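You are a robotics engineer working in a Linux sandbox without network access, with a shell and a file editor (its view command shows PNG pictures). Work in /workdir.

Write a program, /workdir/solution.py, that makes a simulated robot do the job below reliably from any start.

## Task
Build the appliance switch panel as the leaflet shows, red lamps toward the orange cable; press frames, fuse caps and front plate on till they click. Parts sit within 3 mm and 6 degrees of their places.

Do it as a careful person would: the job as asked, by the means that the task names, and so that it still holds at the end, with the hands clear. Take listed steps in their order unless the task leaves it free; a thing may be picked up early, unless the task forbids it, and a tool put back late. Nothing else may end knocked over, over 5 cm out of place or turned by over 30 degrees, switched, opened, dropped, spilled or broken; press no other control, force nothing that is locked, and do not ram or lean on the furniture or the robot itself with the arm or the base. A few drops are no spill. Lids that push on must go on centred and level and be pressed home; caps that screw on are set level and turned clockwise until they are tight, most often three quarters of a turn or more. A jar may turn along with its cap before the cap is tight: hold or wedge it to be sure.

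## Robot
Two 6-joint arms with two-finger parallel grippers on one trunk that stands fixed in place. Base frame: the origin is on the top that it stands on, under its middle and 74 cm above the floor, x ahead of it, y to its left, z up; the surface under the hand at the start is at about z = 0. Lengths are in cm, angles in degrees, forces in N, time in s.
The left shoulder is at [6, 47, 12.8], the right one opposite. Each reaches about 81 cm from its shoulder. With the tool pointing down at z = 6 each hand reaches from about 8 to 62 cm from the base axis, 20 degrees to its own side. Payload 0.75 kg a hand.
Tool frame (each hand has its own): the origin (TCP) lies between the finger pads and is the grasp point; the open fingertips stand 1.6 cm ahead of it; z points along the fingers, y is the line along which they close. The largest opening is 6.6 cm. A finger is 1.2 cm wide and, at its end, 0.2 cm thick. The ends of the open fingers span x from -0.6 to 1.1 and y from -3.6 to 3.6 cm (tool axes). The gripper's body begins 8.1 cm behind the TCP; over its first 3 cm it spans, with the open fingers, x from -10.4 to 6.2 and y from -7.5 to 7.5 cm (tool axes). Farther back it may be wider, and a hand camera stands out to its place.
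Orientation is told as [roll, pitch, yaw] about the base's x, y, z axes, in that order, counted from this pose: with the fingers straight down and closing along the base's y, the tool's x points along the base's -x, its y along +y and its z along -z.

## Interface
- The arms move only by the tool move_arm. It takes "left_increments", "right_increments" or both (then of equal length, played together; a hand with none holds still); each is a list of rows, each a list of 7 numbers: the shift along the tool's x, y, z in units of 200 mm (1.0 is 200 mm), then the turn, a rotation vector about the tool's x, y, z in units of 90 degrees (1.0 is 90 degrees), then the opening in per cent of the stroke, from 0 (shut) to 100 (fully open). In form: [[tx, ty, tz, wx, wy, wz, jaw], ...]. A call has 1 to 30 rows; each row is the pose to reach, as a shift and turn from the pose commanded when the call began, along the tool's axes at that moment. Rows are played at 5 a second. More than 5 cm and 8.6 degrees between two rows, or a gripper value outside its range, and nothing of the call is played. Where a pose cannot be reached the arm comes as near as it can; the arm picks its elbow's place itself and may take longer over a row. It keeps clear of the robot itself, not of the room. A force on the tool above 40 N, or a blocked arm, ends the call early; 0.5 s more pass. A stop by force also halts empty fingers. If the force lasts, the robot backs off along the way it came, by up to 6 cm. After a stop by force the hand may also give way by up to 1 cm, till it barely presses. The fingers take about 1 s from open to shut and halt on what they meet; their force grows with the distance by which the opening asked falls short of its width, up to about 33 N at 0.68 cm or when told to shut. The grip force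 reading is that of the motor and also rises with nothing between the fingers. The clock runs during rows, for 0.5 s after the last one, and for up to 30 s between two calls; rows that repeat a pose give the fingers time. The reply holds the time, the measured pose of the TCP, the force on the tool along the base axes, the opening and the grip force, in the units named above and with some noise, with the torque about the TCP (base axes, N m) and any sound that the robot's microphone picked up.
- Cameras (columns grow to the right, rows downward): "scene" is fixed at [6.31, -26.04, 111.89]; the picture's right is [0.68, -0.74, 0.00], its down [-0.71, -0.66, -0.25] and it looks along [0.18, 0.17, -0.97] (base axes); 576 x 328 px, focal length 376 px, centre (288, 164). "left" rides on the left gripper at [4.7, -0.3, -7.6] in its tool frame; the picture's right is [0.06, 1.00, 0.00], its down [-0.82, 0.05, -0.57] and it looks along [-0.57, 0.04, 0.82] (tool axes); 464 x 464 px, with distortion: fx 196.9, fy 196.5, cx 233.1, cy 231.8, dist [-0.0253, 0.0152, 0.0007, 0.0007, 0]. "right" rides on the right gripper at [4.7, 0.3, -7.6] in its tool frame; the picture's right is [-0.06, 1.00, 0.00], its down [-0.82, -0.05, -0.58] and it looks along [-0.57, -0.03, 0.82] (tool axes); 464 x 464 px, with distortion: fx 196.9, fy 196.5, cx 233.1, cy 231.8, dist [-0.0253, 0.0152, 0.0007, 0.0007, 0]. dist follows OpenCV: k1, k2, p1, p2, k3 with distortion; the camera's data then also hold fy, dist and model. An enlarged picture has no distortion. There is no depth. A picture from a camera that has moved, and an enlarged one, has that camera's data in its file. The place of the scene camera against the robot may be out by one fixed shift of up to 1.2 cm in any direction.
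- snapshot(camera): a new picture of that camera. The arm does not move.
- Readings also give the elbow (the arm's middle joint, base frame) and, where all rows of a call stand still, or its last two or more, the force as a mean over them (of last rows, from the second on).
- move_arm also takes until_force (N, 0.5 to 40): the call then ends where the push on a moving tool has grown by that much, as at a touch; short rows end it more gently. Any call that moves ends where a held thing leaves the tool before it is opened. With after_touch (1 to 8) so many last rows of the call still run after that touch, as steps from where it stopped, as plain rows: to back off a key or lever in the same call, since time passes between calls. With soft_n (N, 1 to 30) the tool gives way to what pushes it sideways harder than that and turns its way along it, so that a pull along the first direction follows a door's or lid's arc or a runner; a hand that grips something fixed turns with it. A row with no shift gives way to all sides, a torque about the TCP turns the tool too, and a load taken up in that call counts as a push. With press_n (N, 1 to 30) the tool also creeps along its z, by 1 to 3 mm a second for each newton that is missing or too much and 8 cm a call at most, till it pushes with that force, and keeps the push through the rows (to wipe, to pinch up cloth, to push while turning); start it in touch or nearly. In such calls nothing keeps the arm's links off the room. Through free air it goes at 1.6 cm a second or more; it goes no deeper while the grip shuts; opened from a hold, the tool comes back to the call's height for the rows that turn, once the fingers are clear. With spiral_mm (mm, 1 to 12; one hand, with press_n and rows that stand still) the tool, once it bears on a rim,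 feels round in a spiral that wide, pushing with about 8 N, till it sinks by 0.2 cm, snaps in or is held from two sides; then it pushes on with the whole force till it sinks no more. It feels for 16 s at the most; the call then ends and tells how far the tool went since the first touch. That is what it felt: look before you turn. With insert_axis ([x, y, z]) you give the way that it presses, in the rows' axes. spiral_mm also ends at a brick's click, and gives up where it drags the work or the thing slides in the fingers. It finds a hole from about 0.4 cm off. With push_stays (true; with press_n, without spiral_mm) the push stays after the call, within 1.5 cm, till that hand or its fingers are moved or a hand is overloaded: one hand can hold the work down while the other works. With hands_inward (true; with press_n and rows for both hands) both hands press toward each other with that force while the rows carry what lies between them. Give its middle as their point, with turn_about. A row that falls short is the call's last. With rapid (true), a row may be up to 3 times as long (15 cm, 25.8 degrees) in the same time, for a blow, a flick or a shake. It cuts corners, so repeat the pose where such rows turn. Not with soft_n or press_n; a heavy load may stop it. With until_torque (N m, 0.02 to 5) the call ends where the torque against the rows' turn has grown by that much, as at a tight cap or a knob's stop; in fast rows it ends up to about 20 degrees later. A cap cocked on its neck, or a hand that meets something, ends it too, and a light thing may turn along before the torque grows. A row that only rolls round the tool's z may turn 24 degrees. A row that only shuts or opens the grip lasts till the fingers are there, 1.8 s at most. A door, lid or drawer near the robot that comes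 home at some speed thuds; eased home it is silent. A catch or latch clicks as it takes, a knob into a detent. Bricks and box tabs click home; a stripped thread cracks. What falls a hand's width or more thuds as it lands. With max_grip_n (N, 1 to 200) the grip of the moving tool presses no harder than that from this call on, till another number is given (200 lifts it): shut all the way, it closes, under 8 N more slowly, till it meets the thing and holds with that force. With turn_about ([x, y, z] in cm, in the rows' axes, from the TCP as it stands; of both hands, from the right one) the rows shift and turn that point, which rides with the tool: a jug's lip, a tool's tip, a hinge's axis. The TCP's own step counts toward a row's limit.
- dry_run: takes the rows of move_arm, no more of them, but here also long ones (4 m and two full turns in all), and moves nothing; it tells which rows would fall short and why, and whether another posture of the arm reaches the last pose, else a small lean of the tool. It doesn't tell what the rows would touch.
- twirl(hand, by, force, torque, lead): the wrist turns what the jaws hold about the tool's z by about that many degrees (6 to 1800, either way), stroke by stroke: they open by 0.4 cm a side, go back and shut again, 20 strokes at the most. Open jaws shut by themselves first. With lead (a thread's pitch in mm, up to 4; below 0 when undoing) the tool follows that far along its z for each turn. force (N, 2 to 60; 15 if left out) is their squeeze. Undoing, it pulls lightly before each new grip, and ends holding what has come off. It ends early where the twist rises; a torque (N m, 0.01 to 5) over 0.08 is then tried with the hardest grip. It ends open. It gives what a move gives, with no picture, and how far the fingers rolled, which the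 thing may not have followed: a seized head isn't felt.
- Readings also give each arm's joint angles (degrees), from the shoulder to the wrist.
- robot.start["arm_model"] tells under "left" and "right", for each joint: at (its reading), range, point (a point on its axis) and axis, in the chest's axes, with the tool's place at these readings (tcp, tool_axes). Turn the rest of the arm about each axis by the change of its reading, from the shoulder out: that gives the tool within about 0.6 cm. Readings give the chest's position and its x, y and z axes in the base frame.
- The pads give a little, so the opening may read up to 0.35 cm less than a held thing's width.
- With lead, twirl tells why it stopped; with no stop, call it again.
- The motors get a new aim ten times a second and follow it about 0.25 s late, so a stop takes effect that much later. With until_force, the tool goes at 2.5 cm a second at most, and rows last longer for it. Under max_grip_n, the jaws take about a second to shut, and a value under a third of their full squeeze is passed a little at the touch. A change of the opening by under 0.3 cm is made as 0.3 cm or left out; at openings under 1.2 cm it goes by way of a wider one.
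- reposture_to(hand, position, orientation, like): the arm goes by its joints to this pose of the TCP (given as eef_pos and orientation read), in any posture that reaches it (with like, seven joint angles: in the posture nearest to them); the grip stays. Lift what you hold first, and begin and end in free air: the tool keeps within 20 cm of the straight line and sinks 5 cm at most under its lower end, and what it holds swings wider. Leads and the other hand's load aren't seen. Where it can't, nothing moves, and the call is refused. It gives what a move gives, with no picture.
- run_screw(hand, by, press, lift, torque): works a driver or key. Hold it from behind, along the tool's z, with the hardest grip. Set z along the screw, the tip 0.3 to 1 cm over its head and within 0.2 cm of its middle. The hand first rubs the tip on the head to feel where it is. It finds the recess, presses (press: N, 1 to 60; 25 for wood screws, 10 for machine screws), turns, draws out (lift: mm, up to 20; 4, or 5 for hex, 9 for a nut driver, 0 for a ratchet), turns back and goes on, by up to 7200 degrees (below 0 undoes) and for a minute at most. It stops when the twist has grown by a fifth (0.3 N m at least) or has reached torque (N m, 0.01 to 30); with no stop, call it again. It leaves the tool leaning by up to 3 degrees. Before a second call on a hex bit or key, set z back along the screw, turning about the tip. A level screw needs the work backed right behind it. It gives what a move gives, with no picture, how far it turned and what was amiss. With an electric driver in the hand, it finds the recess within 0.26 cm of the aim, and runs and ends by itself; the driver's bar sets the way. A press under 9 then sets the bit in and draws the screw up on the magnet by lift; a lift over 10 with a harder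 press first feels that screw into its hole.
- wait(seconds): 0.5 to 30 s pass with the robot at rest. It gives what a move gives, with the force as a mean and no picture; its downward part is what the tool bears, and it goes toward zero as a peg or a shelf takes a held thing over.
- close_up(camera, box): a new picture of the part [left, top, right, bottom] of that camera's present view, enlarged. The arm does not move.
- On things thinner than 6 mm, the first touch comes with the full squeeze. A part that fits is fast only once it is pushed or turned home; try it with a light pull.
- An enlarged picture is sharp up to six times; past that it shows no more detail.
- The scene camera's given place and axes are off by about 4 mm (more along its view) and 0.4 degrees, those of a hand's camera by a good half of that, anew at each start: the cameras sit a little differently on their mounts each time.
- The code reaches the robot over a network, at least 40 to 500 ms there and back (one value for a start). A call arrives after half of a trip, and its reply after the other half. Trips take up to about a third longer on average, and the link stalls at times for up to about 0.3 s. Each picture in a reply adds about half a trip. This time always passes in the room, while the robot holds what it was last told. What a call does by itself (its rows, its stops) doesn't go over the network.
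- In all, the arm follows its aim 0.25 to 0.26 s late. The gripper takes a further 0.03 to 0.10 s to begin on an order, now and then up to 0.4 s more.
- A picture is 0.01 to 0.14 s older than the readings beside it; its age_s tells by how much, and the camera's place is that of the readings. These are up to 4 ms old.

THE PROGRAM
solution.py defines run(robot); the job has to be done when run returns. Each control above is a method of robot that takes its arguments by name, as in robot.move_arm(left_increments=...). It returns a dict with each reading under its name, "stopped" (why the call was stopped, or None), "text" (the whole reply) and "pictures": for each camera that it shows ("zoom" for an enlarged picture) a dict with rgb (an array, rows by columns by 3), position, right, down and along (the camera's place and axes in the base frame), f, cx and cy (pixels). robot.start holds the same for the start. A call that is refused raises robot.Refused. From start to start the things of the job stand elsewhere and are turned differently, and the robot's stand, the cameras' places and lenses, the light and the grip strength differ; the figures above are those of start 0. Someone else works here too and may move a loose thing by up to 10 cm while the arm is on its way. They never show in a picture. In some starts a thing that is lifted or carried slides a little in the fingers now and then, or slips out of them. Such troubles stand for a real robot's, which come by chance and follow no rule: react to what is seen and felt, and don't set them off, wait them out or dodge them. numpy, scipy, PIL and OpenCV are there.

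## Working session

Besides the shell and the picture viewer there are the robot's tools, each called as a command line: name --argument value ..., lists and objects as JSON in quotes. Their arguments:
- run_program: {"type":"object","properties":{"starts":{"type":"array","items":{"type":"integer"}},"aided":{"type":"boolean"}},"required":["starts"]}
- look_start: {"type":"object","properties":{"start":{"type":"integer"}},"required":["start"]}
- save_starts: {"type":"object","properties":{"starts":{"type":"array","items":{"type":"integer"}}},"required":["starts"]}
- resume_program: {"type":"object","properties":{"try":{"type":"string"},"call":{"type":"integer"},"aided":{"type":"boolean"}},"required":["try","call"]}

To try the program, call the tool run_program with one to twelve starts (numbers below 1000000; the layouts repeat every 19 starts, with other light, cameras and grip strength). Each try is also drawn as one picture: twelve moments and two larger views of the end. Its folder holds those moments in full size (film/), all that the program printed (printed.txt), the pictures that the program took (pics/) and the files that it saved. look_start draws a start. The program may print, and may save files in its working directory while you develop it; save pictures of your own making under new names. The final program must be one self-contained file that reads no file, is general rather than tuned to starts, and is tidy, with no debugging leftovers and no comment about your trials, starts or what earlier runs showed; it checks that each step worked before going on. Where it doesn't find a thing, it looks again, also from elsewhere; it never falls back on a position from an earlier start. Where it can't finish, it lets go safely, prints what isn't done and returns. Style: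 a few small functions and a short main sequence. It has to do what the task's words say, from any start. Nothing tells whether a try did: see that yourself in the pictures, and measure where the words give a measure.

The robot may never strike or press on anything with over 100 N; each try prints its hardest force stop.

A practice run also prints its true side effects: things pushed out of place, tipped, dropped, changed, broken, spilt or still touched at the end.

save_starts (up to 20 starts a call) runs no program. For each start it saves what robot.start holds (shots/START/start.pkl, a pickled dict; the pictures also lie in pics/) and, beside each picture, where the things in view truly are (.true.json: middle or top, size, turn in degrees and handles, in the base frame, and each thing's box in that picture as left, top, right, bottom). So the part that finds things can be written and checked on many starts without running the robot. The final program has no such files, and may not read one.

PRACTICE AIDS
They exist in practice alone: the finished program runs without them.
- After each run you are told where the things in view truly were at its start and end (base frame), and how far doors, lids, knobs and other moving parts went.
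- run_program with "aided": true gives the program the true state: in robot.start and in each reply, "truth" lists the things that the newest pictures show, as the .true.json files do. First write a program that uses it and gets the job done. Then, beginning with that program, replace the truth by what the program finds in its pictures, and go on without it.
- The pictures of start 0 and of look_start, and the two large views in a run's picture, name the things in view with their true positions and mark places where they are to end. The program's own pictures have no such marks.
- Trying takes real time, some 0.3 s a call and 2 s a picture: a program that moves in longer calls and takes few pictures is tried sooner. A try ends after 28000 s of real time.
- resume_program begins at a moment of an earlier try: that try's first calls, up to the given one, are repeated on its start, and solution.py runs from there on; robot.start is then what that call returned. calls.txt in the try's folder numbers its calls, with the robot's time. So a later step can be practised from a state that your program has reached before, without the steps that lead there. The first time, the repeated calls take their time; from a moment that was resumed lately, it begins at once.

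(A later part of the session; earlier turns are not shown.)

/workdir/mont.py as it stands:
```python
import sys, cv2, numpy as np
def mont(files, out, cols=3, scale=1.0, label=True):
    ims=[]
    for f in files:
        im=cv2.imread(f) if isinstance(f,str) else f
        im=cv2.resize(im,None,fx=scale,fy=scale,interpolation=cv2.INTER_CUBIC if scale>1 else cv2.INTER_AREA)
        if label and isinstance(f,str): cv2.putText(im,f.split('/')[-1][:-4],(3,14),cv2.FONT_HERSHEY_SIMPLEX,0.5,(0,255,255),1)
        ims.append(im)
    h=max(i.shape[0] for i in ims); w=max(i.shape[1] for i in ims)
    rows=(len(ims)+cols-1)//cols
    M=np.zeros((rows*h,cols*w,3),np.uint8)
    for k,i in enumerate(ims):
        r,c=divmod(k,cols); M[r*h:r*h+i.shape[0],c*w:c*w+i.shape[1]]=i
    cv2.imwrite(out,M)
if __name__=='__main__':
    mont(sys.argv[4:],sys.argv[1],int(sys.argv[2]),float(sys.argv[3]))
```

```bash
cd /workdir; head -3 runs/004_start1/printed.txt | cut -c1-300; python3 - <<'EOF'
import pickle
for s in range(0,19,3):
    st=pickle.load(open(f'shots/{s}/start.pkl','rb'))
    p=st['pictures']['left']; print(s,p['f'],p['fy'],p['cx'],p['cy'],p['dist'])
    import numpy as np
    from scipy.spatial.transform import Rotation as Rot
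    for h in ('left','right'):
        R=Rot.from_euler('xyz',st[h+'_orientation'],degrees=True).as_matrix()@np.diag([-1.,1,-1])
        p=st['pictures'][h]
        print(h,(R.T@(p['position']-np.array(st[h+'_eef_pos']))).round(2),(R.T@p['right']).round(3),(R.T@p['down']).round(3),(R.T@p['along']).round(3))
EOF
cat > rb.py <<'EOF'
import numpy as np, time, pickle
from scipy.spatial.transform import Rotation as Rot
R0=np.diag([-1.,1,-1])
def ori(r,p,y): return Rot.from_euler('xyz',[r,p,y],degrees=True).as_matrix()@R0
def rv(v): return Rot.from_rotvec(np.radians(v)).as_matrix()
def Rz(a): return rv([0,0,a])
def Ry(a): return rv([0,a,0])
def Rx(a): return rv([a,0,0])
def T(R=np.eye(3),p=(0,0,0)):
    M=np.eye(4); M[:3,:3]=R; M[:3,3]=p; return M
SIDE={'left':1,'right':-1}
def ik(hand,M):
    s=SIDE[hand]; S=np.array([6,47*s,12.8]); W=M[:3,3]-19.97*M[:3,2]-S
    az=np.degrees(np.arctan2(W[1],W[0])); r=np.hypot(W[0],W[1]); d=np.linalg.norm(W)
    if d>60.58: return None,d
    a,b=30.594,30.0
    bend=np.degrees(np.arccos((d*d-a*a-b*b)/(2*a*b)))
    up=np.degrees(np.arctan2(r,W[2])-np.arccos((a*a+d*d-b*b)/(2*a*d)))
    q2=up-11.31; q4=bend+11.31
    F=Rz(az)@Ry(q2+q4)
    L=F.T@M[:3,:3]
    q5,q6,q7=Rot.from_matrix(L).as_euler('ZYZ',degrees=True)
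    return np.array([-s*az,q2,0,q4,q5,q6,q7]),d
class Arm:
    def __init__(s,robot,name):
        s.robot=robot; s.name=name; s.last=robot.start; s.jaw=100 if robot.start[name+'_opening']>6.4 else 0
    def pose(s): return T(ori(*s.last[s.name+'_orientation']),s.last[s.name+'_eef_pos'])
    def rows(s,M,step=3,astep=8):
        D=np.linalg.inv(s.pose())@M; d=D[:3,3]; w=np.degrees(Rot.from_matrix(D[:3,:3]).as_rotvec())
        n=int(max(1,np.ceil(np.linalg.norm(d)/step),np.ceil(np.linalg.norm(w)/astep)))
        return [[float(x) for x in list(d*k/n/20)+list(w*k/n/90)+[s.jaw]] for k in range(1,n+1)]
    def move(s,M,jaw=None,hold=1,step=3,quiet=False,**kw):
        if jaw is not None: s.jaw=jaw
        q,d=ik(s.name,M)
        if q is None: print('UNREACHABLE',M[:3,3],d); return s.last
        rows=s.rows(M,step)
        if len(rows)>28:
            rows=rows[:28]; s.last=s.robot.move_arm(**{s.name+'_increments':rows},**kw); return s.move(M,hold=hold,step=step,**kw)
        rows+=[rows[-1]]*hold
        s.last=s.robot.move_arm(**{s.name+'_increments':rows},**kw)
        E=np.linalg.inv(M)@s.pose()
        if not quiet: print(s.name,'cmd',M[:3,3].round(2),'err',(s.pose()[:3,3]-M[:3,3]).round(2),np.degrees(Rot.from_matrix(E[:3,:3]).as_rotvec()).round(1),'F',s.last[s.name+'_contact_force'],s.last['stopped'],'d%.1f'%d,q.round(0),s.last[s.name+'_joint angles'],s.last['time'])
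        return s.last
CAM={'left':T(np.array([[.06,1,0],[-.82,.05,-.57],[-.57,.04,.82]]).T,[4.7,-.3,-7.6])}
def campose(p): return T(np.array([p['right'],p['down'],p['along']]).T,p['position'])
def proj(p,X):
    c=(np.atleast_2d(X)-p['position'])@np.array([p['right'],p['down'],p['along']]).T
    return np.c_[p['f']*c[:,0]/c[:,2]+p['cx'],p.get('fy',p['f'])*c[:,1]/c[:,2]+p['cy']]
EOF
python3 - <<'EOF'
from rb import *
for s in range(0,19,6):
    st=pickle.load(open(f'shots/{s}/start.pkl','rb'))
    for h in ('left','right'):
        print(h,ik(h,T(ori(*st[h+'_orientation']),st[h+'_eef_pos'])),st[h+'_joint angles'])
print(ik('left',T(ori(.6,-19.4,-.1),[36.03,3.85,23.33])),[61.6, 29.4, 0.0, 48.8, -17.2, 92.7, 59.4])
print(ik('left',T(ori(-0.1, 16.8, -0.1),[35.89, 7.4, 10.31])),[48.0, 38.8, 0.0, 57.0, 12.5, 95.4, 47.8])
print(ik('left',T(ori(-0.2, -26.5, -0.2),[41.01, 2.06, 26.09])))
print(ik('left',T(ori(0,-30,0),[44,1,27])))
EOF
```

```text
/workdir/runs/004_start1 ['.link', 'solution.py', 'printed.txt', 'pics'] True 2
left cmd [36, 4, 24] -> [36.03, 3.85, 23.33] [0.6, -19.4, -0.1] [5.4, -8.9, 3.8] None [] real 1.2 1.6
time: 1.6
0 196.9 196.5 233.1 231.8 [-0.0253  0.0152  0.0007  0.0007  0.    ]
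left [ 4.7  -0.3  -7.61] [ 0.06   0.998 -0.001] [-0.817  0.048 -0.574] [-0.573  0.035  0.819]
right [ 4.65  0.16 -7.56] [-0.061  0.998 -0.   ] [-0.817 -0.05  -0.575] [-0.574 -0.035  0.818]
3 196.9 196.5 233.1 231.8 [-0.0253  0.0152  0.0007  0.0007  0.    ]
left [ 4.7  -0.32 -7.61] [ 0.061  0.998 -0.001] [-0.817  0.049 -0.575] [-0.574  0.036  0.818]
right [ 4.57  0.25 -7.56] [-0.058  0.998  0.001] [-0.817 -0.048 -0.575] [-0.574 -0.034  0.818]
6 196.9 196.5 233.1 231.8 [-0.0253  0.0152  0.0007  0.0007  0.    ]
left [ 4.68 -0.32 -7.64] [ 0.059  0.998 -0.001] [-0.818  0.048 -0.574] [-0.573  0.034  0.819]
right [ 4.57  0.26 -7.57] [-0.06   0.998 -0.   ] [-0.818 -0.049 -0.574] [-0.573 -0.034  0.819]
9 196.9 196.5 233.1 231.8 [-0.0253  0.0152  0.0007  0.0007  0.    ]
left [ 4.7  -0.31 -7.59] [ 0.059  0.998 -0.   ] [-0.817  0.048 -0.575] [-0.574  0.034  0.818]
right [ 4.63  0.24 -7.56] [-0.06   0.998 -0.001] [-0.817 -0.049 -0.574] [-0.573 -0.033  0.819]
12 196.9 196.5 233.1 231.8 [-0.0253  0.0152  0.0007  0.0007  0.    ]
left [ 4.74 -0.27 -7.61] [ 0.058  0.998 -0.   ] [-0.817  0.047 -0.575] [-0.574  0.034  0.818]
right [ 4.74  0.19 -7.56] [-0.06   0.998 -0.001] [-0.817 -0.049 -0.575] [-0.574 -0.034  0.818]
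15 196.9 196.5 233.1 231.8 [-0.0253  0.0152  0.0007  0.0007  0.    ]
left [ 4.68 -0.32 -7.6 ] [ 0.061  0.998 -0.   ] [-0.817  0.049 -0.575] [-0.574  0.035  0.818]
right [ 4.61  0.21 -7.54] [-0.06   0.998 -0.   ] [-0.816 -0.049 -0.576] [-0.575 -0.034  0.818]
18 196.9 196.5 233.1 231.8 [-0.0253  0.0152  0.0007  0.0007  0.    ]
left [ 4.77 -0.28 -7.56] [0.06  0.998 0.002] [-0.816  0.05  -0.576] [-0.575  0.033  0.818]
right [ 4.74  0.22 -7.59] [-0.06   0.998  0.001] [-0.817 -0.049 -0.575] [-0.574 -0.036  0.818]
left (array([ 6.38668300e+01,  4.29356627e+01,  0.00000000e+00,  2.26486012e+01,
        4.70336185e-02,  1.15399691e+02, -6.35438790e+01]), np.float64(60.297641679062444)) [63.8, 43.1, 0.0, 22.5, 0.0, 115.5, 63.5]
right (array([ 25.89182493, -17.96277929,   0.        , 100.6263055 ,
         0.17266569,  97.92017904,  25.8142224 ]), np.float64(43.10332347471739)) [25.8, -17.9, 0.0, 100.5, 0.2, 98.0, 25.7]
left (array([ 5.24205461e+01,  1.87383505e+01,  0.00000000e+00,  6.38985720e+01,
        1.78478082e-02,  9.83629095e+01, -5.21139154e+01]), np.float64(54.32501320287745)) [52.4, 18.9, 0.0, 63.7, 0.0, 98.5, 52.1]
right (array([ 5.04175607e+01,  9.24760250e+00,  0.00000000e+00,  6.65067660e+01,
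       -1.10446696e-03,  1.05026650e+02,  5.01146636e+01]), np.float64(53.70011701306029)) [50.4, 9.4, 0.0, 66.3, 0.1, 105.2, 50.1]
left (array([ 5.16637589e+01,  1.65311704e+01,  0.00000000e+00,  5.99260513e+01,
        4.64835944e-02,  1.04401820e+02, -5.14494806e+01]), np.float64(55.222618149811915)) [51.6, 16.6, 0.0, 59.9, 0.0, 104.4, 51.4]
right (array([51.6849601 , 15.06163409,  0.        , 69.2435673 ,  0.11252723,
       96.67839437, 51.49281108]), np.float64(53.01450875555204)) [51.7, 15.2, 0.0, 69.1, 0.2, 96.7, 51.4]
left (array([-0.12630076, -3.79541327,  0.        , 99.1761801 ,  0.10348949,
       85.41883944,  0.21801323]), np.float64(43.63874739913142)) [-0.2, -3.8, 0.0, 99.2, -0.1, 85.4, -0.3]
right (array([ 2.92572266e+01, -8.32465649e+00,  0.00000000e+00,  8.00922791e+01,
        3.32958746e-02,  1.08902452e+02,  2.92662581e+01]), np.float64(50.00334639161659)) [29.2, -8.2, 0.0, 79.8, 0.1, 109.1, 29.2]
(array([ 61.64213317,  29.23927053,   0.        ,  48.99296583,
        17.29669803,  92.66088319, -59.44924329]), np.float64(57.347433008392)) [61.6, 29.4, 0.0, 48.8, -17.2, 92.7, 59.4]
(array([ 47.97736455,  38.66533023,   0.        ,  57.16577552,
       -12.50432598,  95.41149463, -47.84593832]), np.float64(55.80730514338855)) [48.0, 38.8, 0.0, 57.0, 12.5, 95.4, 47.8]
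(array([ 59.79737465,  44.91673032,   0.        ,  16.93145072,
        23.12496112, 102.7376352 , -51.30081049]), np.float64(60.52111094376083))
(None, np.float64(62.391870269335065))
```

```bash
cd /workdir; cat >> rb.py <<'EOF'
CAM['right']=T(np.array([[-.06,.998,0],[-.817,-.049,-.575],[-.574,-.034,.818]]).T,[4.66,.22,-7.57])
CAM['left']=T(np.array([[.06,.998,0],[-.817,.048,-.575],[-.574,.035,.818]]).T,[4.7,-.3,-7.6])
def zoom(robot,arm,X,half):
    C=arm.pose()@CAM[arm.name]; c=np.linalg.inv(C)@np.r_[X,1]
    u=233.1+196.9*c[0]/c[2]; v=231.8+196.5*c[1]/c[2]; h=max(196.9*half/c[2],38)
    box=[u-h,v-h,u+h,v+h]; box=[int(round(min(max(b,0),464))) for b in box]
    r=robot.close_up(camera=arm.name,box=box); print('zoom',X,box,r['text'])
    return r['pictures']['zoom']
def viewpose(hand,X,dist,R,off=0):
    d=R@Ry(-off)@np.array([0,0,1.])
    return T(R,np.array(X)-dist*d-R@CAM[hand][:3,3])
EOF
cat > solution.py <<'EOF'
import sys; sys.path.insert(0,'/workdir')
from rb import *
def run(robot):
    L=Arm(robot,'left'); R=Arm(robot,'right')
    R.move(T(ori(0,0,0),[30,-35,25]))
    L.move(T(ori(0,-55,0),[42,8,24]))
    robot.snapshot(camera='left')
    for z,x in ((5,56),(13,62),(21,68)):
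        for y in (13,1,-11):
            zoom(robot,L,[x,y,z],8)
    L.move(T(ori(0,-55,0),[40,8,17]))
    robot.snapshot(camera='left')
    B=[34.5,1,6]
    for Rm,d in ((ori(0,0,0),20),(ori(-25,0,0),20),(ori(0,25,0),20),(ori(0,-25,0),20),(ori(-35,0,-90),20)):
        L.move(viewpose('left',B,d,Rm,0))
        zoom(robot,L,B,13); zoom(robot,L,[37.5,7,6.5],3.5); zoom(robot,L,[37.5,-5,6.5],3.5); zoom(robot,L,[31.5,7,6.5],3.5)
    B=[41,22,2.3]
    for Rm,d in ((ori(0,0,0),22),(ori(0,-30,0),20),(ori(0,25,0),20),(ori(-40,0,-90),20)):
        L.move(viewpose('left',B,d,Rm,0))
        zoom(robot,L,B,10); zoom(robot,L,[36.7,26,2.3],4); zoom(robot,L,[36.7,18,2.3],4)
EOF
```

```text
(no output)
```

run_program --starts '[1]' --aided true

```text
start 1: the program crashed; ended at 9 s after 16 calls; force stops 0; side effects: none; picture: runs/005_start1/film.png
truly, at the start (base frame, cm): fridge switch module middle [14.1, -5.8, 1.9], turned 131.0 degrees; fuse module middle [34.3, -14.0, 3.3], turned -86.0 degrees; cartridge fuse middle [23.0, -15.1, 2.5], turned -90.0 degrees; hood switch module middle [24.8, 28.1, 3.1], turned -105.0 degrees; fuse module middle [33.6, -25.5, 3.3], turned -49.0 degrees; washer switch module middle [22.9, 17.2, 3.1], turned -27.0 degrees; fuse module middle [44.0, -22.5, 3.3], turned 93.0 degrees; fuse module middle [33.5, -36.6, 3.3], turned -65.0 degrees; grid frame middle [45.5, 22.0, 2.3], turned -90.0 degrees; grid frame middle [36.7, 22.0, 2.3], turned -90.0 degrees; fuse cap middle [27.7, -14.0, 2.1], turned -90.0 degrees; fuse cap middle [27.7, -19.2, 2.1], turned -90.0 degrees; fuse cap middle [27.7, -24.4, 2.1], turned -90.0 degrees; fuse cap middle [27.7, -29.6, 2.1], turned -90.0 degrees; front plate middle [45.5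, -32.5, 3.9], turned -90.0 degrees; switch box middle [34.5, 1.0, 4.3], turned -90.0 degrees
truly, at the end (base frame, cm): fridge switch module middle [14.1, -5.8, 1.9], turned 131.0 degrees; fuse module middle [34.3, -14.0, 3.3], turned -86.0 degrees; cartridge fuse middle [23.0, -15.1, 2.5], turned -90.0 degrees; fuse module middle [33.6, -25.5, 3.3], turned -49.0 degrees; cartridge fuse middle [23.0, -22.3, 2.5], turned -90.0 degrees; washer switch module middle [22.9, 17.2, 3.1], turned -27.0 degrees; fuse module middle [44.0, -22.5, 3.3], turned 93.0 degrees; cartridge fuse middle [23.0, -18.7, 2.5], turned -90.0 degrees; hob switch module middle [29.4, 41.9, 3.1], turned 30.0 degrees; fuse module middle [33.5, -36.6, 3.3], turned -65.0 degrees; cartridge fuse middle [23.0, -25.9, 2.5], turned -90.0 degrees; grid frame middle [45.5, 22.0, 2.3], turned -90.0 degrees; grid frame middle [36.7, 22.0, 2.3], turned -90.0 degrees; fuse cap middle [27.7, -14.0, 2.1], turned -90.0 degrees; fuse cap middle [27.7, -19.2, 2.1], turned -90.0 degrees; fuse cap middle [27.7, -24.4, 2.1], turned -90.0 degrees
right cmd [ 30. -35.  25.] err [ 0.31  0.21 -0.02] [-0.1 -0.   0.1] F [4.3, 1.9, 2.0] None d41.9 [ 27. -17.   0. 104.  -0.  93.  27.] [26.6, -16.4, 0.0, 103.2, 0.1, 93.2, 26.7] 1.8
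left cmd [42.  8. 24.] err [ 0.09  0.02 -0.7 ] [-0.7  0.6  0.4] F [3.8, -6.7, 1.6] None d49.2 [ 63.  16.   0.  83.  55.  63. -82.] [63.1, 16.8, 0.0, 82.5, -54.7, 63.6, 81.4] 4.1
zoom [56, 13, 5] [208, 7, 344, 143] 3.37 times; it has an f, cx and cy of its own
zoom [56, 1, 5] [104, 0, 242, 137] 3.32 times; it has an f, cx and cy of its own
zoom [56, -11, 5] [0, 0, 136, 131] 3.41 times; it has an f, cx and cy of its own
zoom [62, 13, 13] [210, 107, 318, 215] 4.24 times; it has an f, cx and cy of its own
zoom [62, 1, 13] [127, 102, 237, 212] 4.15 times; it has an f, cx and cy of its own
zoom [62, -11, 13] [41, 96, 153, 208] 4.07 times; it has an f, cx and cy of its own
zoom [68, 13, 21] [211, 173, 300, 263] 5.12 times; it has an f, cx and cy of its own
zoom [68, 1, 21] [142, 170, 233, 261] 5.05 times; it has an f, cx and cy of its own
zoom [68, -11, 21] [71, 166, 164, 259] 4.89 times; it has an f, cx and cy of its own
left cmd [40.  8. 17.] err [0.04 0.13 1.19] [ 0.6 -0.7 -1. ] F [1.2, -1.3, 2.4] None d45.6 [ 66.  18.   0.  94.  61.  58. -96.] [65.6, 16.7, 0.0, 93.6, -61.5, 58.4, 95.6] 8.4
UNREACHABLE [39.2  1.3 18.4] 62.00447483851468
zoom [34.5, 1, 6] [0, 0, 464, 228] 0.99 times; it has an f, cx and cy of its own
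Traceback (most recent call last):
  File "solution.py", line 16, in run
    zoom(robot,L,B,13); zoom(robot,L,[37.5,7,6.5],3.5); zoom(robot,L,[37.5,-5,6.5],3.5); zoom(robot,L,[31.5,7,6.5],3.5)
                        ~~~~^^^^^^^^^^^^^^^^^^^^^^^^^^
  File "/workdir/rb.py", line 55, in zoom
    r=robot.close_up(camera=arm.name,box=box); print('zoom',X,box,r['text'])
Refused: the box must be [left, top, right, bottom]
```

```bash
cd /workdir; ls runs/005_start1/pics | grep png | tr '\n' ' '; python3 - <<'EOF'
from mont import mont
import cv2,glob
fs=sorted(glob.glob('runs/005_start1/pics/*zoom.png'))[:9]
ims=[cv2.imread(f)[::-1,::-1].copy() for f in fs]
mont([ims[i] for i in (6,7,8,3,4,5,0,1,2)],'pics/m.png',3,1.0)
EOF
```

```text
000_left.png 000_right.png 000_scene.png 003_left.png 004_zoom.png 005_zoom.png 006_zoom.png 008_zoom.png 009_zoom.png 010_zoom.png 011_zoom.png 012_zoom.png 013_zoom.png 015_left.png 016_zoom.png 
```

View /workdir/pics/m.png

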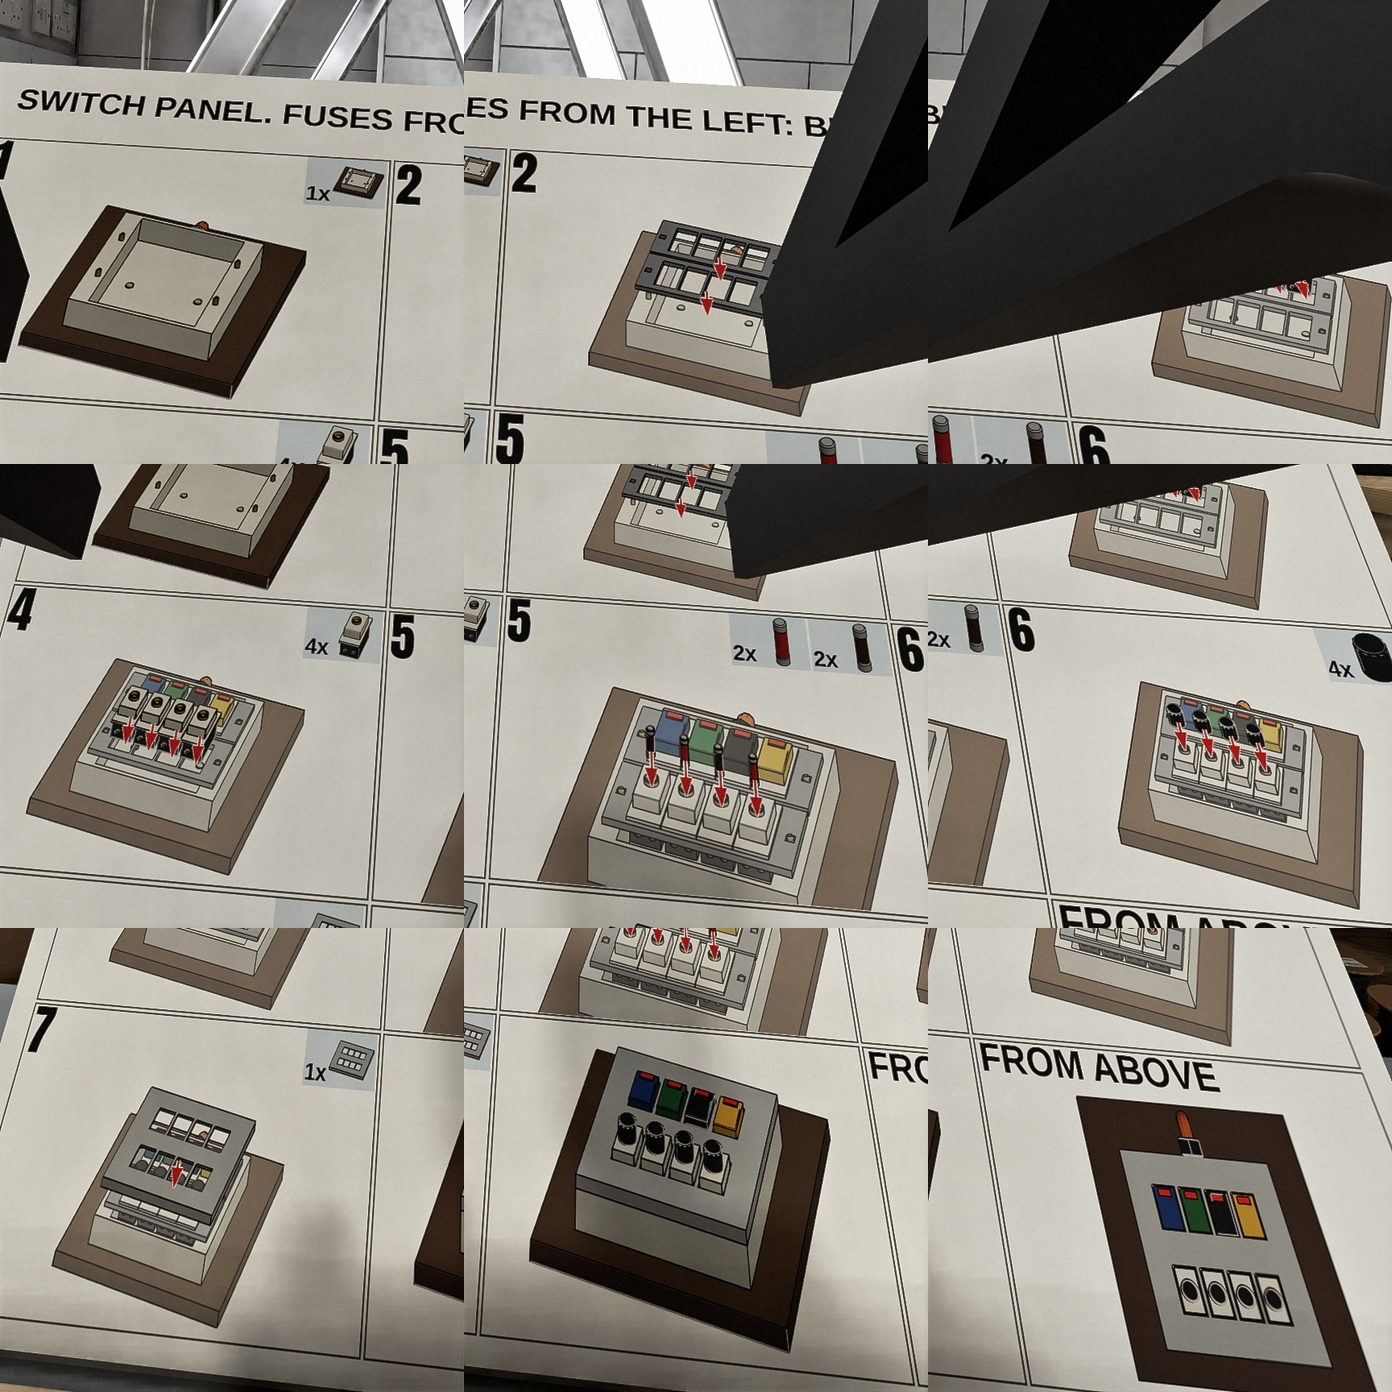

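```bash
cd /workdir; python3 - <<'EOF'
import re
s=open('rb.py').read()
s=s.replace("    r=robot.close_up(camera=arm.name,box=box); print('zoom',X,box,r['text'])","    if box[2]-box[0]<20 or box[3]-box[1]<20: print('nozoom',X); return None\n    r=robot.close_up(camera=arm.name,box=box); print('zoom',X,box,r['text'][:10])")
open('rb.py','w').write(s)
EOF
cat > solution.py <<'EOF'
import sys; sys.path.insert(0,'/workdir')
from rb import *
def views(robot,A,B,vs,zs):
    for Rm,d in vs:
        M=viewpose(A.name,B,d,Rm,0)
        if ik(A.name,M)[0] is None: print('skip'); continue
        A.move(M,hold=3)
        for X,h in zs: zoom(robot,A,X,h)
def run(robot):
    L=Arm(robot,'left'); R=Arm(robot,'right')
    R.move(T(ori(0,0,0),[30,-35,25]))
    B=[34.5,6,6]
    views(robot,L,B,((ori(0,0,-60),20),(ori(-25,0,0),20),(ori(-15,25,0),20),(ori(0,-25,0),20),(ori(0,-35,-90),20)),((B,13),([37.5,12,6.5],3.5),([37.5,0,6.5],3.5),([31.5,12,6.5],3.5)))
    B=[41,27,2.3]
    views(robot,L,B,((ori(0,0,0),22),(ori(0,-30,0),20),(ori(0,25,0),20),(ori(0,-40,-90),20)),((B,10),([36.7,31,2.3],4),([36.7,23,2.3],4)))
    B=[23.1,31.4,3.1]
    views(robot,L,B,((ori(0,0,0),18),(ori(0,-45,0),20),(ori(0,40,0),22),(ori(0,-45,-90),20),(ori(0,-45,-135),20)),((B,8),(B,3.3)))
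    L.move(T(ori(0,0,0),[30,35,25]))
    B=[34.3,-14.6,3.3]
    views(robot,R,B,((ori(0,0,0),18),(ori(0,-45,0),20),(ori(0,30,0),22),(ori(0,-45,90),20),(ori(0,-45,45),20)),(([30,-14.6,2.5],11),(B,3.3),([27.7,-14.2,2.1],3),([23,-15.5,2.5],3)))
    B=[45.5,-27.5,3.9]
    views(robot,R,B,((ori(0,0,0),22),(ori(0,-45,0),22),(ori(0,-50,90),22),(ori(0,-68,60),24)),((B,11),([40,-33,4],4),([40,-22,4],4)))
EOF
```

```text
(no output)
```

run_program --starts '[5]' --aided true

```text
start 5: the program ran to its end; ended at 77 s after 89 calls; force stops 0; side effects: none; picture: runs/006_start5/film.png
truly, at the start (base frame, cm): fridge switch module middle [16.0, 13.1, 1.9], turned -25.0 degrees; fuse module middle [34.3, -9.0, 3.3], turned -86.0 degrees; cartridge fuse middle [23.0, -10.1, 2.5], turned -90.0 degrees; hood switch module middle [15.5, 25.3, 1.9], turned -58.0 degrees; fuse module middle [33.9, -14.6, 3.3], turned -89.0 degrees; cartridge fuse middle [23.0, -17.3, 2.5], turned -90.0 degrees; washer switch module middle [20.8, 16.6, 3.1], turned 178.0 degrees; fuse module middle [34.3, -20.2, 3.3], turned -92.0 degrees; cartridge fuse middle [23.0, -13.7, 2.5], turned -90.0 degrees; hob switch module middle [23.1, 31.4, 3.1], turned -1.0 degrees; fuse module middle [32.1, -29.7, 3.3], turned -2.0 degrees; cartridge fuse middle [23.0, -20.9, 2.5], turned -90.0 degrees; grid frame middle [45.5, 27.0, 2.3], turned -90.0 degrees; grid frame middle [36.7, 27.0, 2.3], turned -90.0 degrees; fuse cap middle [27.0, -7.3, 2.1], turned -127.0 degrees; fuse cap middle [27.7, -14.2, 2.1], turned -90.0 degrees
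truly, at the end (base frame, cm): fridge switch module middle [16.0, 13.1, 1.9], turned -25.0 degrees; fuse module middle [34.3, -9.0, 3.3], turned -86.0 degrees; cartridge fuse middle [23.0, -10.1, 2.5], turned -90.0 degrees; hood switch module middle [15.5, 25.3, 1.9], turned -58.0 degrees; fuse module middle [33.9, -14.6, 3.3], turned -89.0 degrees; washer switch module middle [20.8, 16.6, 3.1], turned 178.0 degrees; fuse module middle [34.3, -20.2, 3.3], turned -92.0 degrees; hob switch module middle [23.1, 31.4, 3.1], turned -1.0 degrees; fuse module middle [32.1, -29.7, 3.3], turned -2.0 degrees; grid frame middle [45.5, 27.0, 2.3], turned -90.0 degrees; grid frame middle [36.7, 27.0, 2.3], turned -90.0 degrees; fuse cap middle [27.0, -7.3, 2.1], turned -127.0 degrees; fuse cap middle [27.7, -14.2, 2.1], turned -90.0 degrees; fuse cap middle [27.7, -19.4, 2.1], turned -90.0 degrees; fuse cap middle [27.7, -24.6, 2.1], turned -90.0 degrees; front plate middle [45.5, -27.5, 3.9], turned -90.0 degrees
2  15.38] err [ 0.23  0.36 -0.44] [ 0.4 -0.  -0.4] F [0.8, 5.3, -1.6] None d37.3 [ 75.   1.   0. 115. -51.  62. 100.] [74.7, 2.1, 0.0, 114.6, -51.1, 61.3, 99.5] 58.0
zoom [30, -14.6, 2.5] [45, 0, 407, 206] 1.27 times
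zoom [34.3, -14.6, 3.3] [190, 56, 271, 137] 5.60 times
zoom [27.7, -14.2, 2.1] [169, 0, 290, 22] 3.80 times
nozoom [23, -15.5, 2.5]
skip
right cmd [ 34.52 -20.09  15.38] err [-0.42 -0.24  0.23] [ 0.2 -0.7  0. ] F [-4.0, -1.7, -1.2] None d35.4 [ 24.  -3.   0. 120.  52.  55. -94.] [23.8, -3.9, 0.0, 120.8, 53.1, 54.9, -95.1] 61.9
zoom [30, -14.6, 2.5] [148, 0, 411, 211] 1.75 times
zoom [34.3, -14.6, 3.3] [189, 53, 268, 131] 5.80 times
zoom [27.7, -14.2, 2.1] [267, 40, 343, 116] 5.99 times
zoom [23, -15.5, 2.5] [334, 24, 411, 101] 5.98 times
right cmd [ 30.57 -18.64  15.38] err [ 0.41  0.05 -0.17] [ 0.4  0.3 -0.2] F [2.2, 4.3, -0.1] None d28.8 [ 52. -17.   0. 135. -15.  19.  19.] [51.2, -16.4, 0.0, 133.9, -15.1, 18.6, 18.5] 64.7
zoom [30, -14.6, 2.5] [116, 0, 447, 205] 1.39 times
zoom [34.3, -14.6, 3.3] [197, 52, 278, 133] 5.60 times
zoom [27.7, -14.2, 2.1] [267, 0, 368, 56] 4.55 times
nozoom [23, -15.5, 2.5]
right cmd [ 50.16 -27.72  18.33] err [-0.22  0.01  0.18] [-0.5 -0.1 -0.3] F [-7.3, -3.8, -4.1] None d54.5 [24. 25.  0. 63.  0. 92. 24.] [23.5, 24.7, 0.0, 63.7, 0.5, 91.5, 23.2] 67.7
zoom [45.5, -27.5, 3.9] [113, 0, 351, 215] 1.93 times
zoom [40, -33, 4] [104, 0, 208, 67] 4.41 times
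zoom [40, -22, 4] [247, 0, 353, 56] 4.34 times
right cmd [ 38.59 -27.72  17.4 ] err [ 0.34  0.06 -0.31] [0.6 0.4 0.1] F [3.7, 4.4, 0.8] None d32.6 [ 46. -13.   0. 126. -48.  43.  76.] [46.0, -11.7, 0.0, 125.4, -48.1, 43.5, 75.7] 70.3
zoom [45.5, -27.5, 3.9] [112, 0, 356, 217] 1.88 times
zoom [40, -33, 4] [81, 0, 207, 91] 3.64 times
zoom [40, -22, 4] [254, 0, 385, 77] 3.51 times
right cmd [ 45.72 -35.56  16.75] err [-0.36  0.16  0.2 ] [-0.4 -0.9 -0.1] F [-6.1, 0.5, -1.4] None d43.3 [  -6.   12.    0.  100.   51.   80. -111.] [-5.6, 11.8, 0.0, 100.6, 51.4, 80.6, -111.0] 74.2
zoom [45.5, -27.5, 3.9] [105, 0, 350, 210] 1.87 times
zoom [40, -33, 4] [247, 0, 378, 76] 3.51 times
zoom [40, -22, 4] [239, 85, 315, 161] 5.98 times
right cmd [ 38.95 -39.29  14.38] err [ 0.25  0.05 -0.08] [-0.5  0.1 -0. ] F [4.4, -2.9, -2.1] None d26.7 [ -19.   -4.    0.  139.   81.   67. -131.] [-19.1, -3.1, 0.0, 138.2, 80.7, 67.4, -131.0] 76.6
zoom [45.5, -27.5, 3.9] [123, 0, 345, 205] 2.07 times
zoom [40, -33, 4] [200, 0, 330, 103] 3.53 times
zoom [40, -22, 4] [265, 61, 341, 137] 5.97 times
```

```bash
cd /workdir; head -50 runs/006_start5/printed.txt | grep -v zoom; ls runs/006_start5/pics/*zoom.png | wc -l;  python3 mont.py pics/m.png 4 1.0 $(ls runs/006_start5/pics/*zoom.png | head -16)
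```

```text
right cmd [ 30. -35.  25.] err [ 0.1   0.08 -0.17] [-0.4  0.1  0. ] F [4.7, 2.8, 2.2] None d41.9 [ 27. -17.   0. 104.  -0.  93.  27.] [26.3, -16.8, 0.0, 103.8, 0.4, 93.0, 26.3] 2.4
left cmd [37.11  2.08 18.4 ] err [0.08 0.05 0.23] [-0.  -0.3 -0.2] F [-5.2, 6.5, -1.4] None d60.3 [ 55.  48.   0.  22.  -0. 110.   5.] [55.2, 48.4, 0.0, 21.5, 0.0, 109.9, -4.7] 5.1
left cmd [39.2  11.51 17.11] err [ 0.06 -0.06 -0.87] [-0.8  0.8 -0. ] F [3.3, -3.9, 0.6] None d48.3 [ 39.  14.   0.  86. -21.  65. -33.] [39.2, 15.7, 0.0, 85.1, 21.0, 65.6, 32.6] 8.4
left cmd [43.79  9.5  14.8 ] err [-0.04  0.06  0.91] [ 0.6 -0.5  0.4] F [-9.9, 6.4, -2.2] None d59.5 [ 35.  49.   0.  34. -28. 108. -45.] [35.1, 47.8, 0.0, 33.3, 28.2, 107.9, 44.8] 10.7
left cmd [33.52  6.3  19.22] err [-0.07 -0.2  -0.9 ] [-0.9  0.5  0.3] F [2.8, -7.3, 0.1] None d51.2 [ 65.  18.   0.  76.  23.  76. -69.] [65.0, 19.3, 0.0, 75.7, -23.1, 76.0, 68.8] 13.7
left cmd [34.8   9.26 18.85] err [-0.23  0.36  0.76] [-0.3 -0.7  0.4] F [-3.5, 3.7, -1.0] None d45.0 [ 42.   7.   0.  95. -31.  56.  60.] [42.1, 5.9, 0.0, 96.0, 31.0, 56.3, -60.8] 17.6
left cmd [45.7 27.3 16.7] err [-0.01 -0.14 -0.06] [0.6 0.2 0.2] F [-5.6, 3.7, -2.7] None d50.3 [ 26.  17.   0.  79.   0.  84. -26.] [26.3, 17.1, 0.0, 78.8, 0.7, 84.0, 26.0] 21.6
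left cmd [38.87 27.3  15.39] err [ 0.27 -0.06 -0.38] [-0.6  0.5 -0.3] F [4.5, -3.1, 1.8] None d36.2 [ 41.  -7.   0. 118.  26.  49. -54.] [40.6, -6.1, 0.0, 117.3, -25.9, 49.0, 54.8] 23.8
left cmd [50.5  27.3  11.55] err [-0.06 -0.18  0.58] [ 0.2 -0.6  0.3] F [-10.1, 4.2, -2.4] None d58.9 [ 20.  49.   0.  38.  -9. 116. -23.] [20.6, 48.3, 0.0, 37.8, 9.5, 116.5, 22.8] 26.6
left cmd [41.3  31.37 14.82] err [ 0.19  0.13 -0.51] [ 0.2 -0.  -0.3] F [4.1, -0.3, -1.7] None d39.4 [  5.   4.   0. 110. -43.  69. 103.] [4.3, 4.8, 0.0, 109.9, 43.4, 68.9, -103.2] 30.9
left cmd [27.8 31.7 13.5] err [-0.32  0.12  0.26] [ 0.1 -0.5  0.1] F [-2.4, 2.6, -1.3] None d33.7 [ 35. -14.   0. 124.  -0.  71. -35.] [35.4, -15.5, 0.0, 124.1, -0.2, 71.0, 35.4] 34.9
left cmd [17.66 31.7  15.19] err [ 0.15 -0.2   0.15] [ 0.2  0.1 -0.4] F [0.5, 0.0, 0.9] None d22.6 [  99.  -35.    0.  147.   45.   80. -112.] [98.4, -34.6, 0.0, 146.9, -45.2, 79.8, 112.0] 37.5
left cmd [35.96 31.7  11.11] err [-0.12  0.05  0.02] [-0.4 -0.3 -0.3] F [-4.7, 1.0, -0.2] None d47.4 [ 20.  24.   0.  88. -13. 106. -19.] [19.9, 23.8, 0.0, 88.5, 12.6, 105.5, 19.2] 41.0
65
```

View /workdir/pics/m.png

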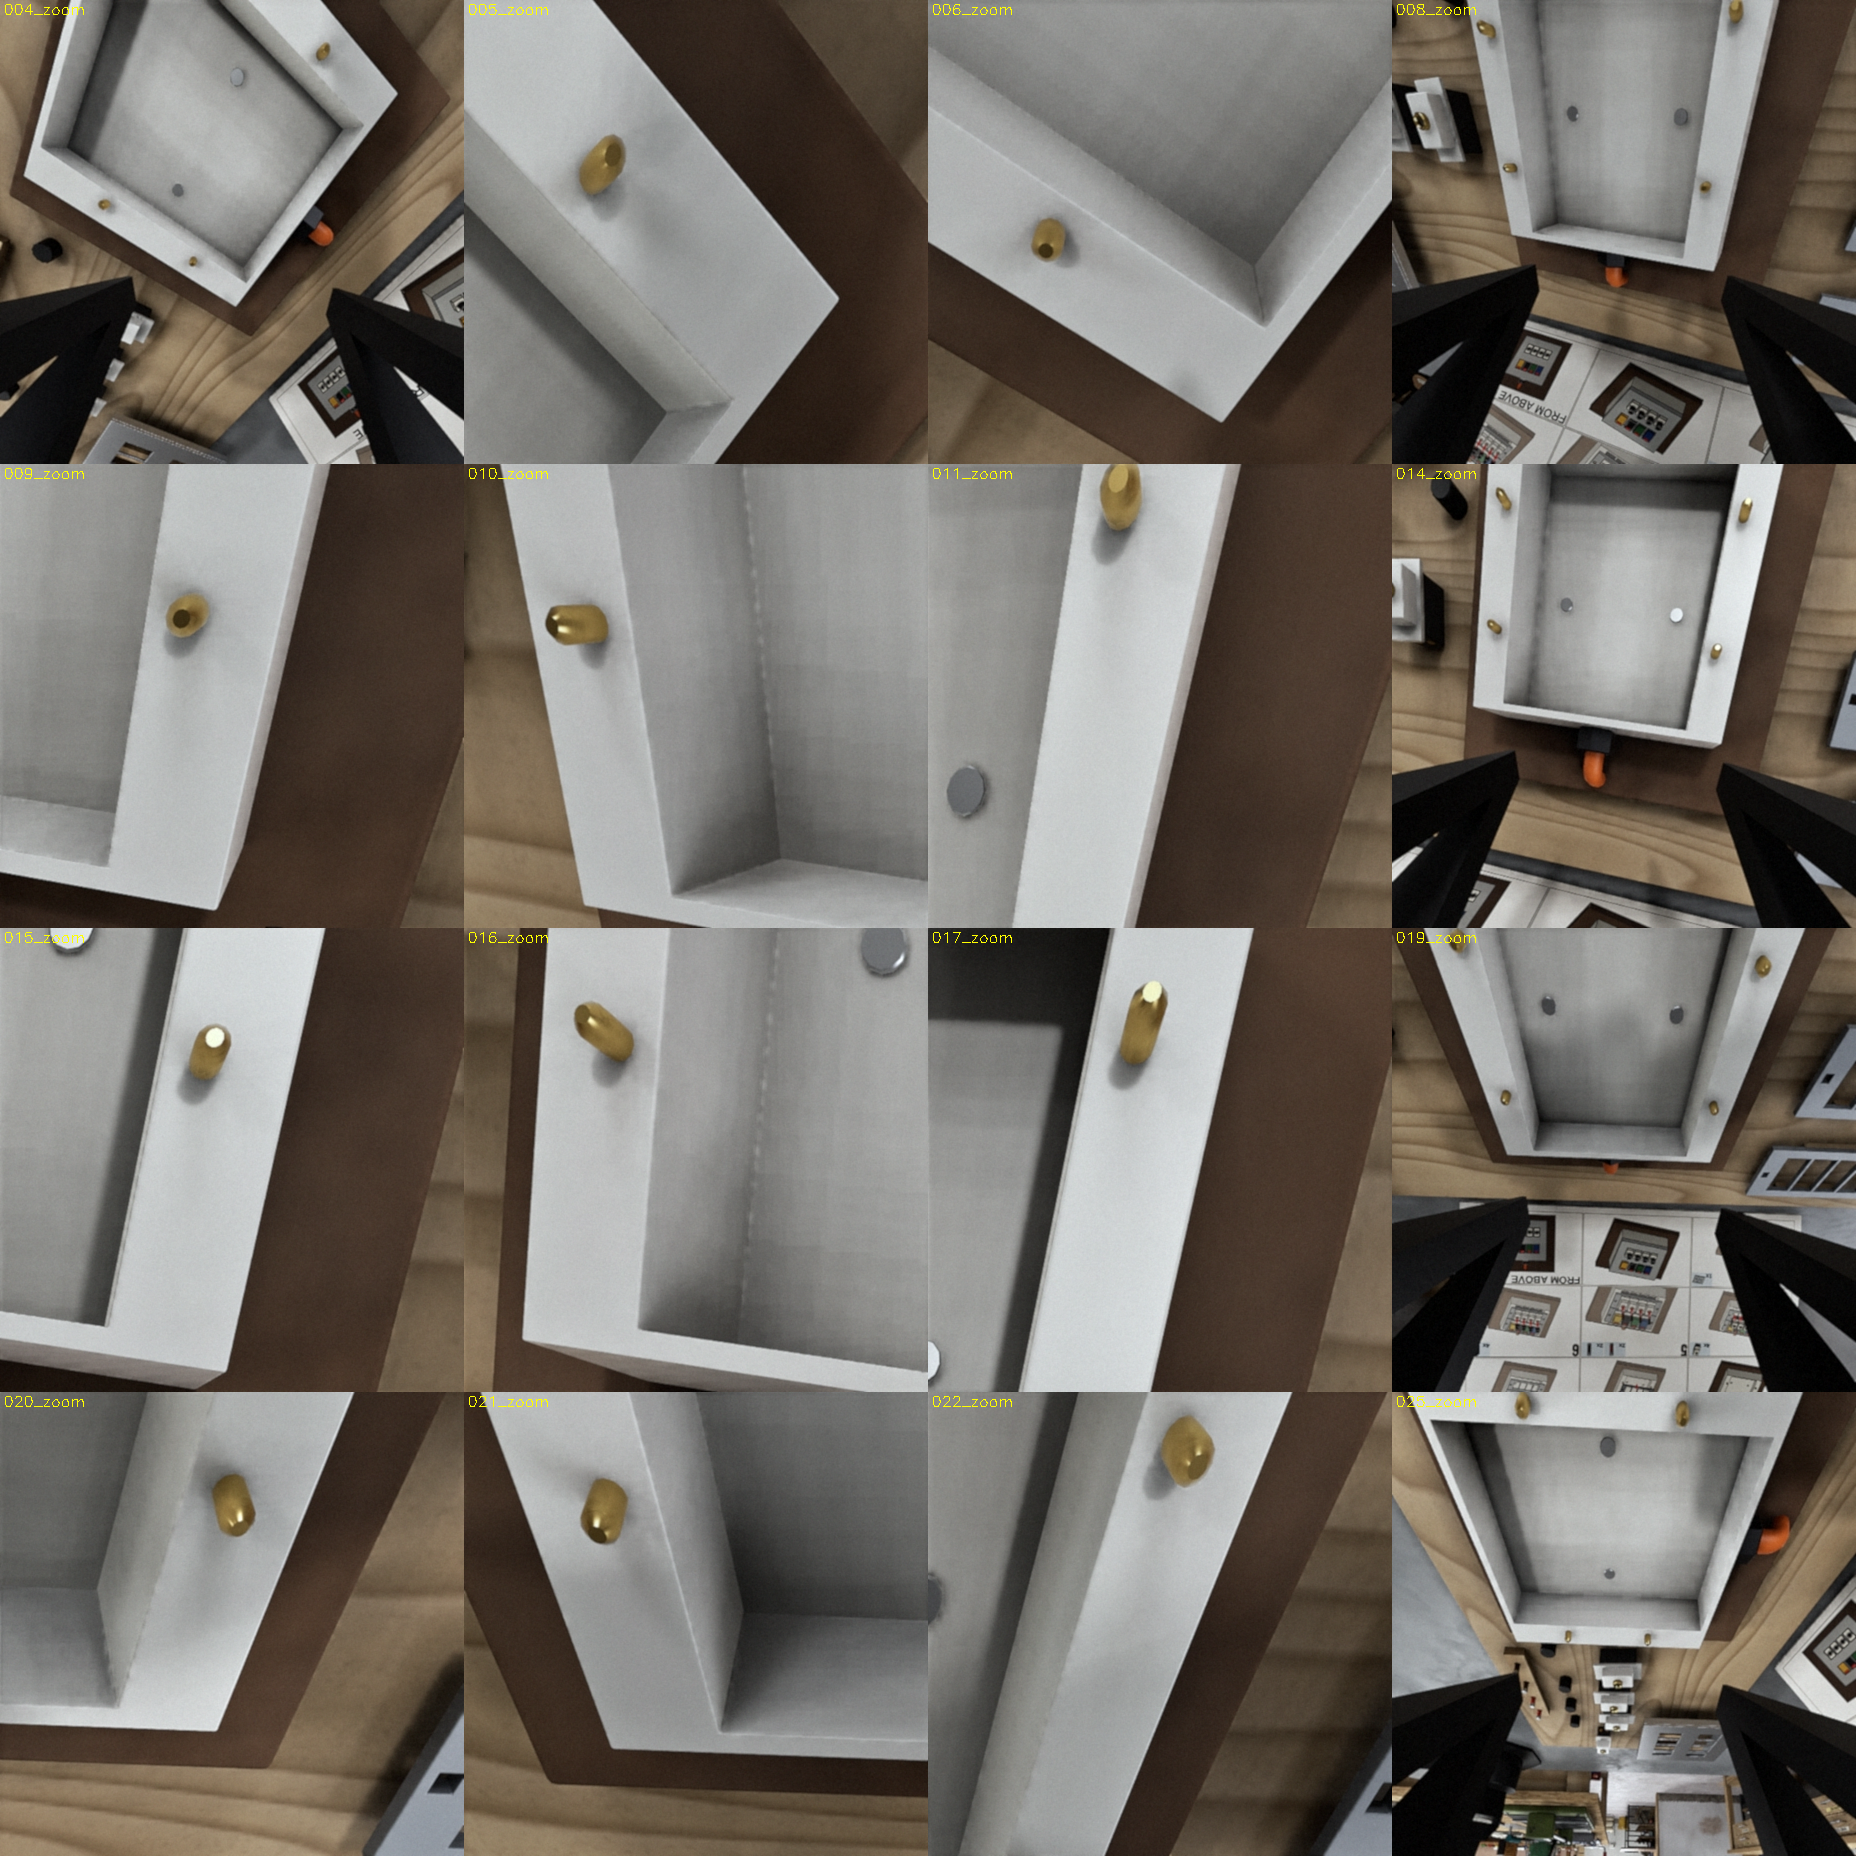

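```bash
cd /workdir; ls runs/006_start5/pics/*zoom.png | xargs -n1 basename | cut -c1-3 | tr '\n' ' '; python3 mont.py pics/m.png 4 0.9 $(ls runs/006_start5/pics/*zoom.png | sed -n 20,31p); python3 mont.py pics/m2.png 4 0.9 $(ls runs/006_start5/pics/*zoom.png | sed -n 32,47p);  python3 mont.py pics/m3.png 4 0.9 $(ls runs/006_start5/pics/*zoom.png | sed -n '48,52p;54,57p;60,60p;63,65p')
```

```text
004 005 006 008 009 010 011 014 015 016 017 019 020 021 022 025 026 027 028 030 031 032 035 036 037 039 040 041 044 045 046 048 049 052 053 055 056 059 060 062 063 067 068 071 072 073 075 076 077 078 081 082 083 085 086 087 090 091 092 094 095 096 099 100 101 
```

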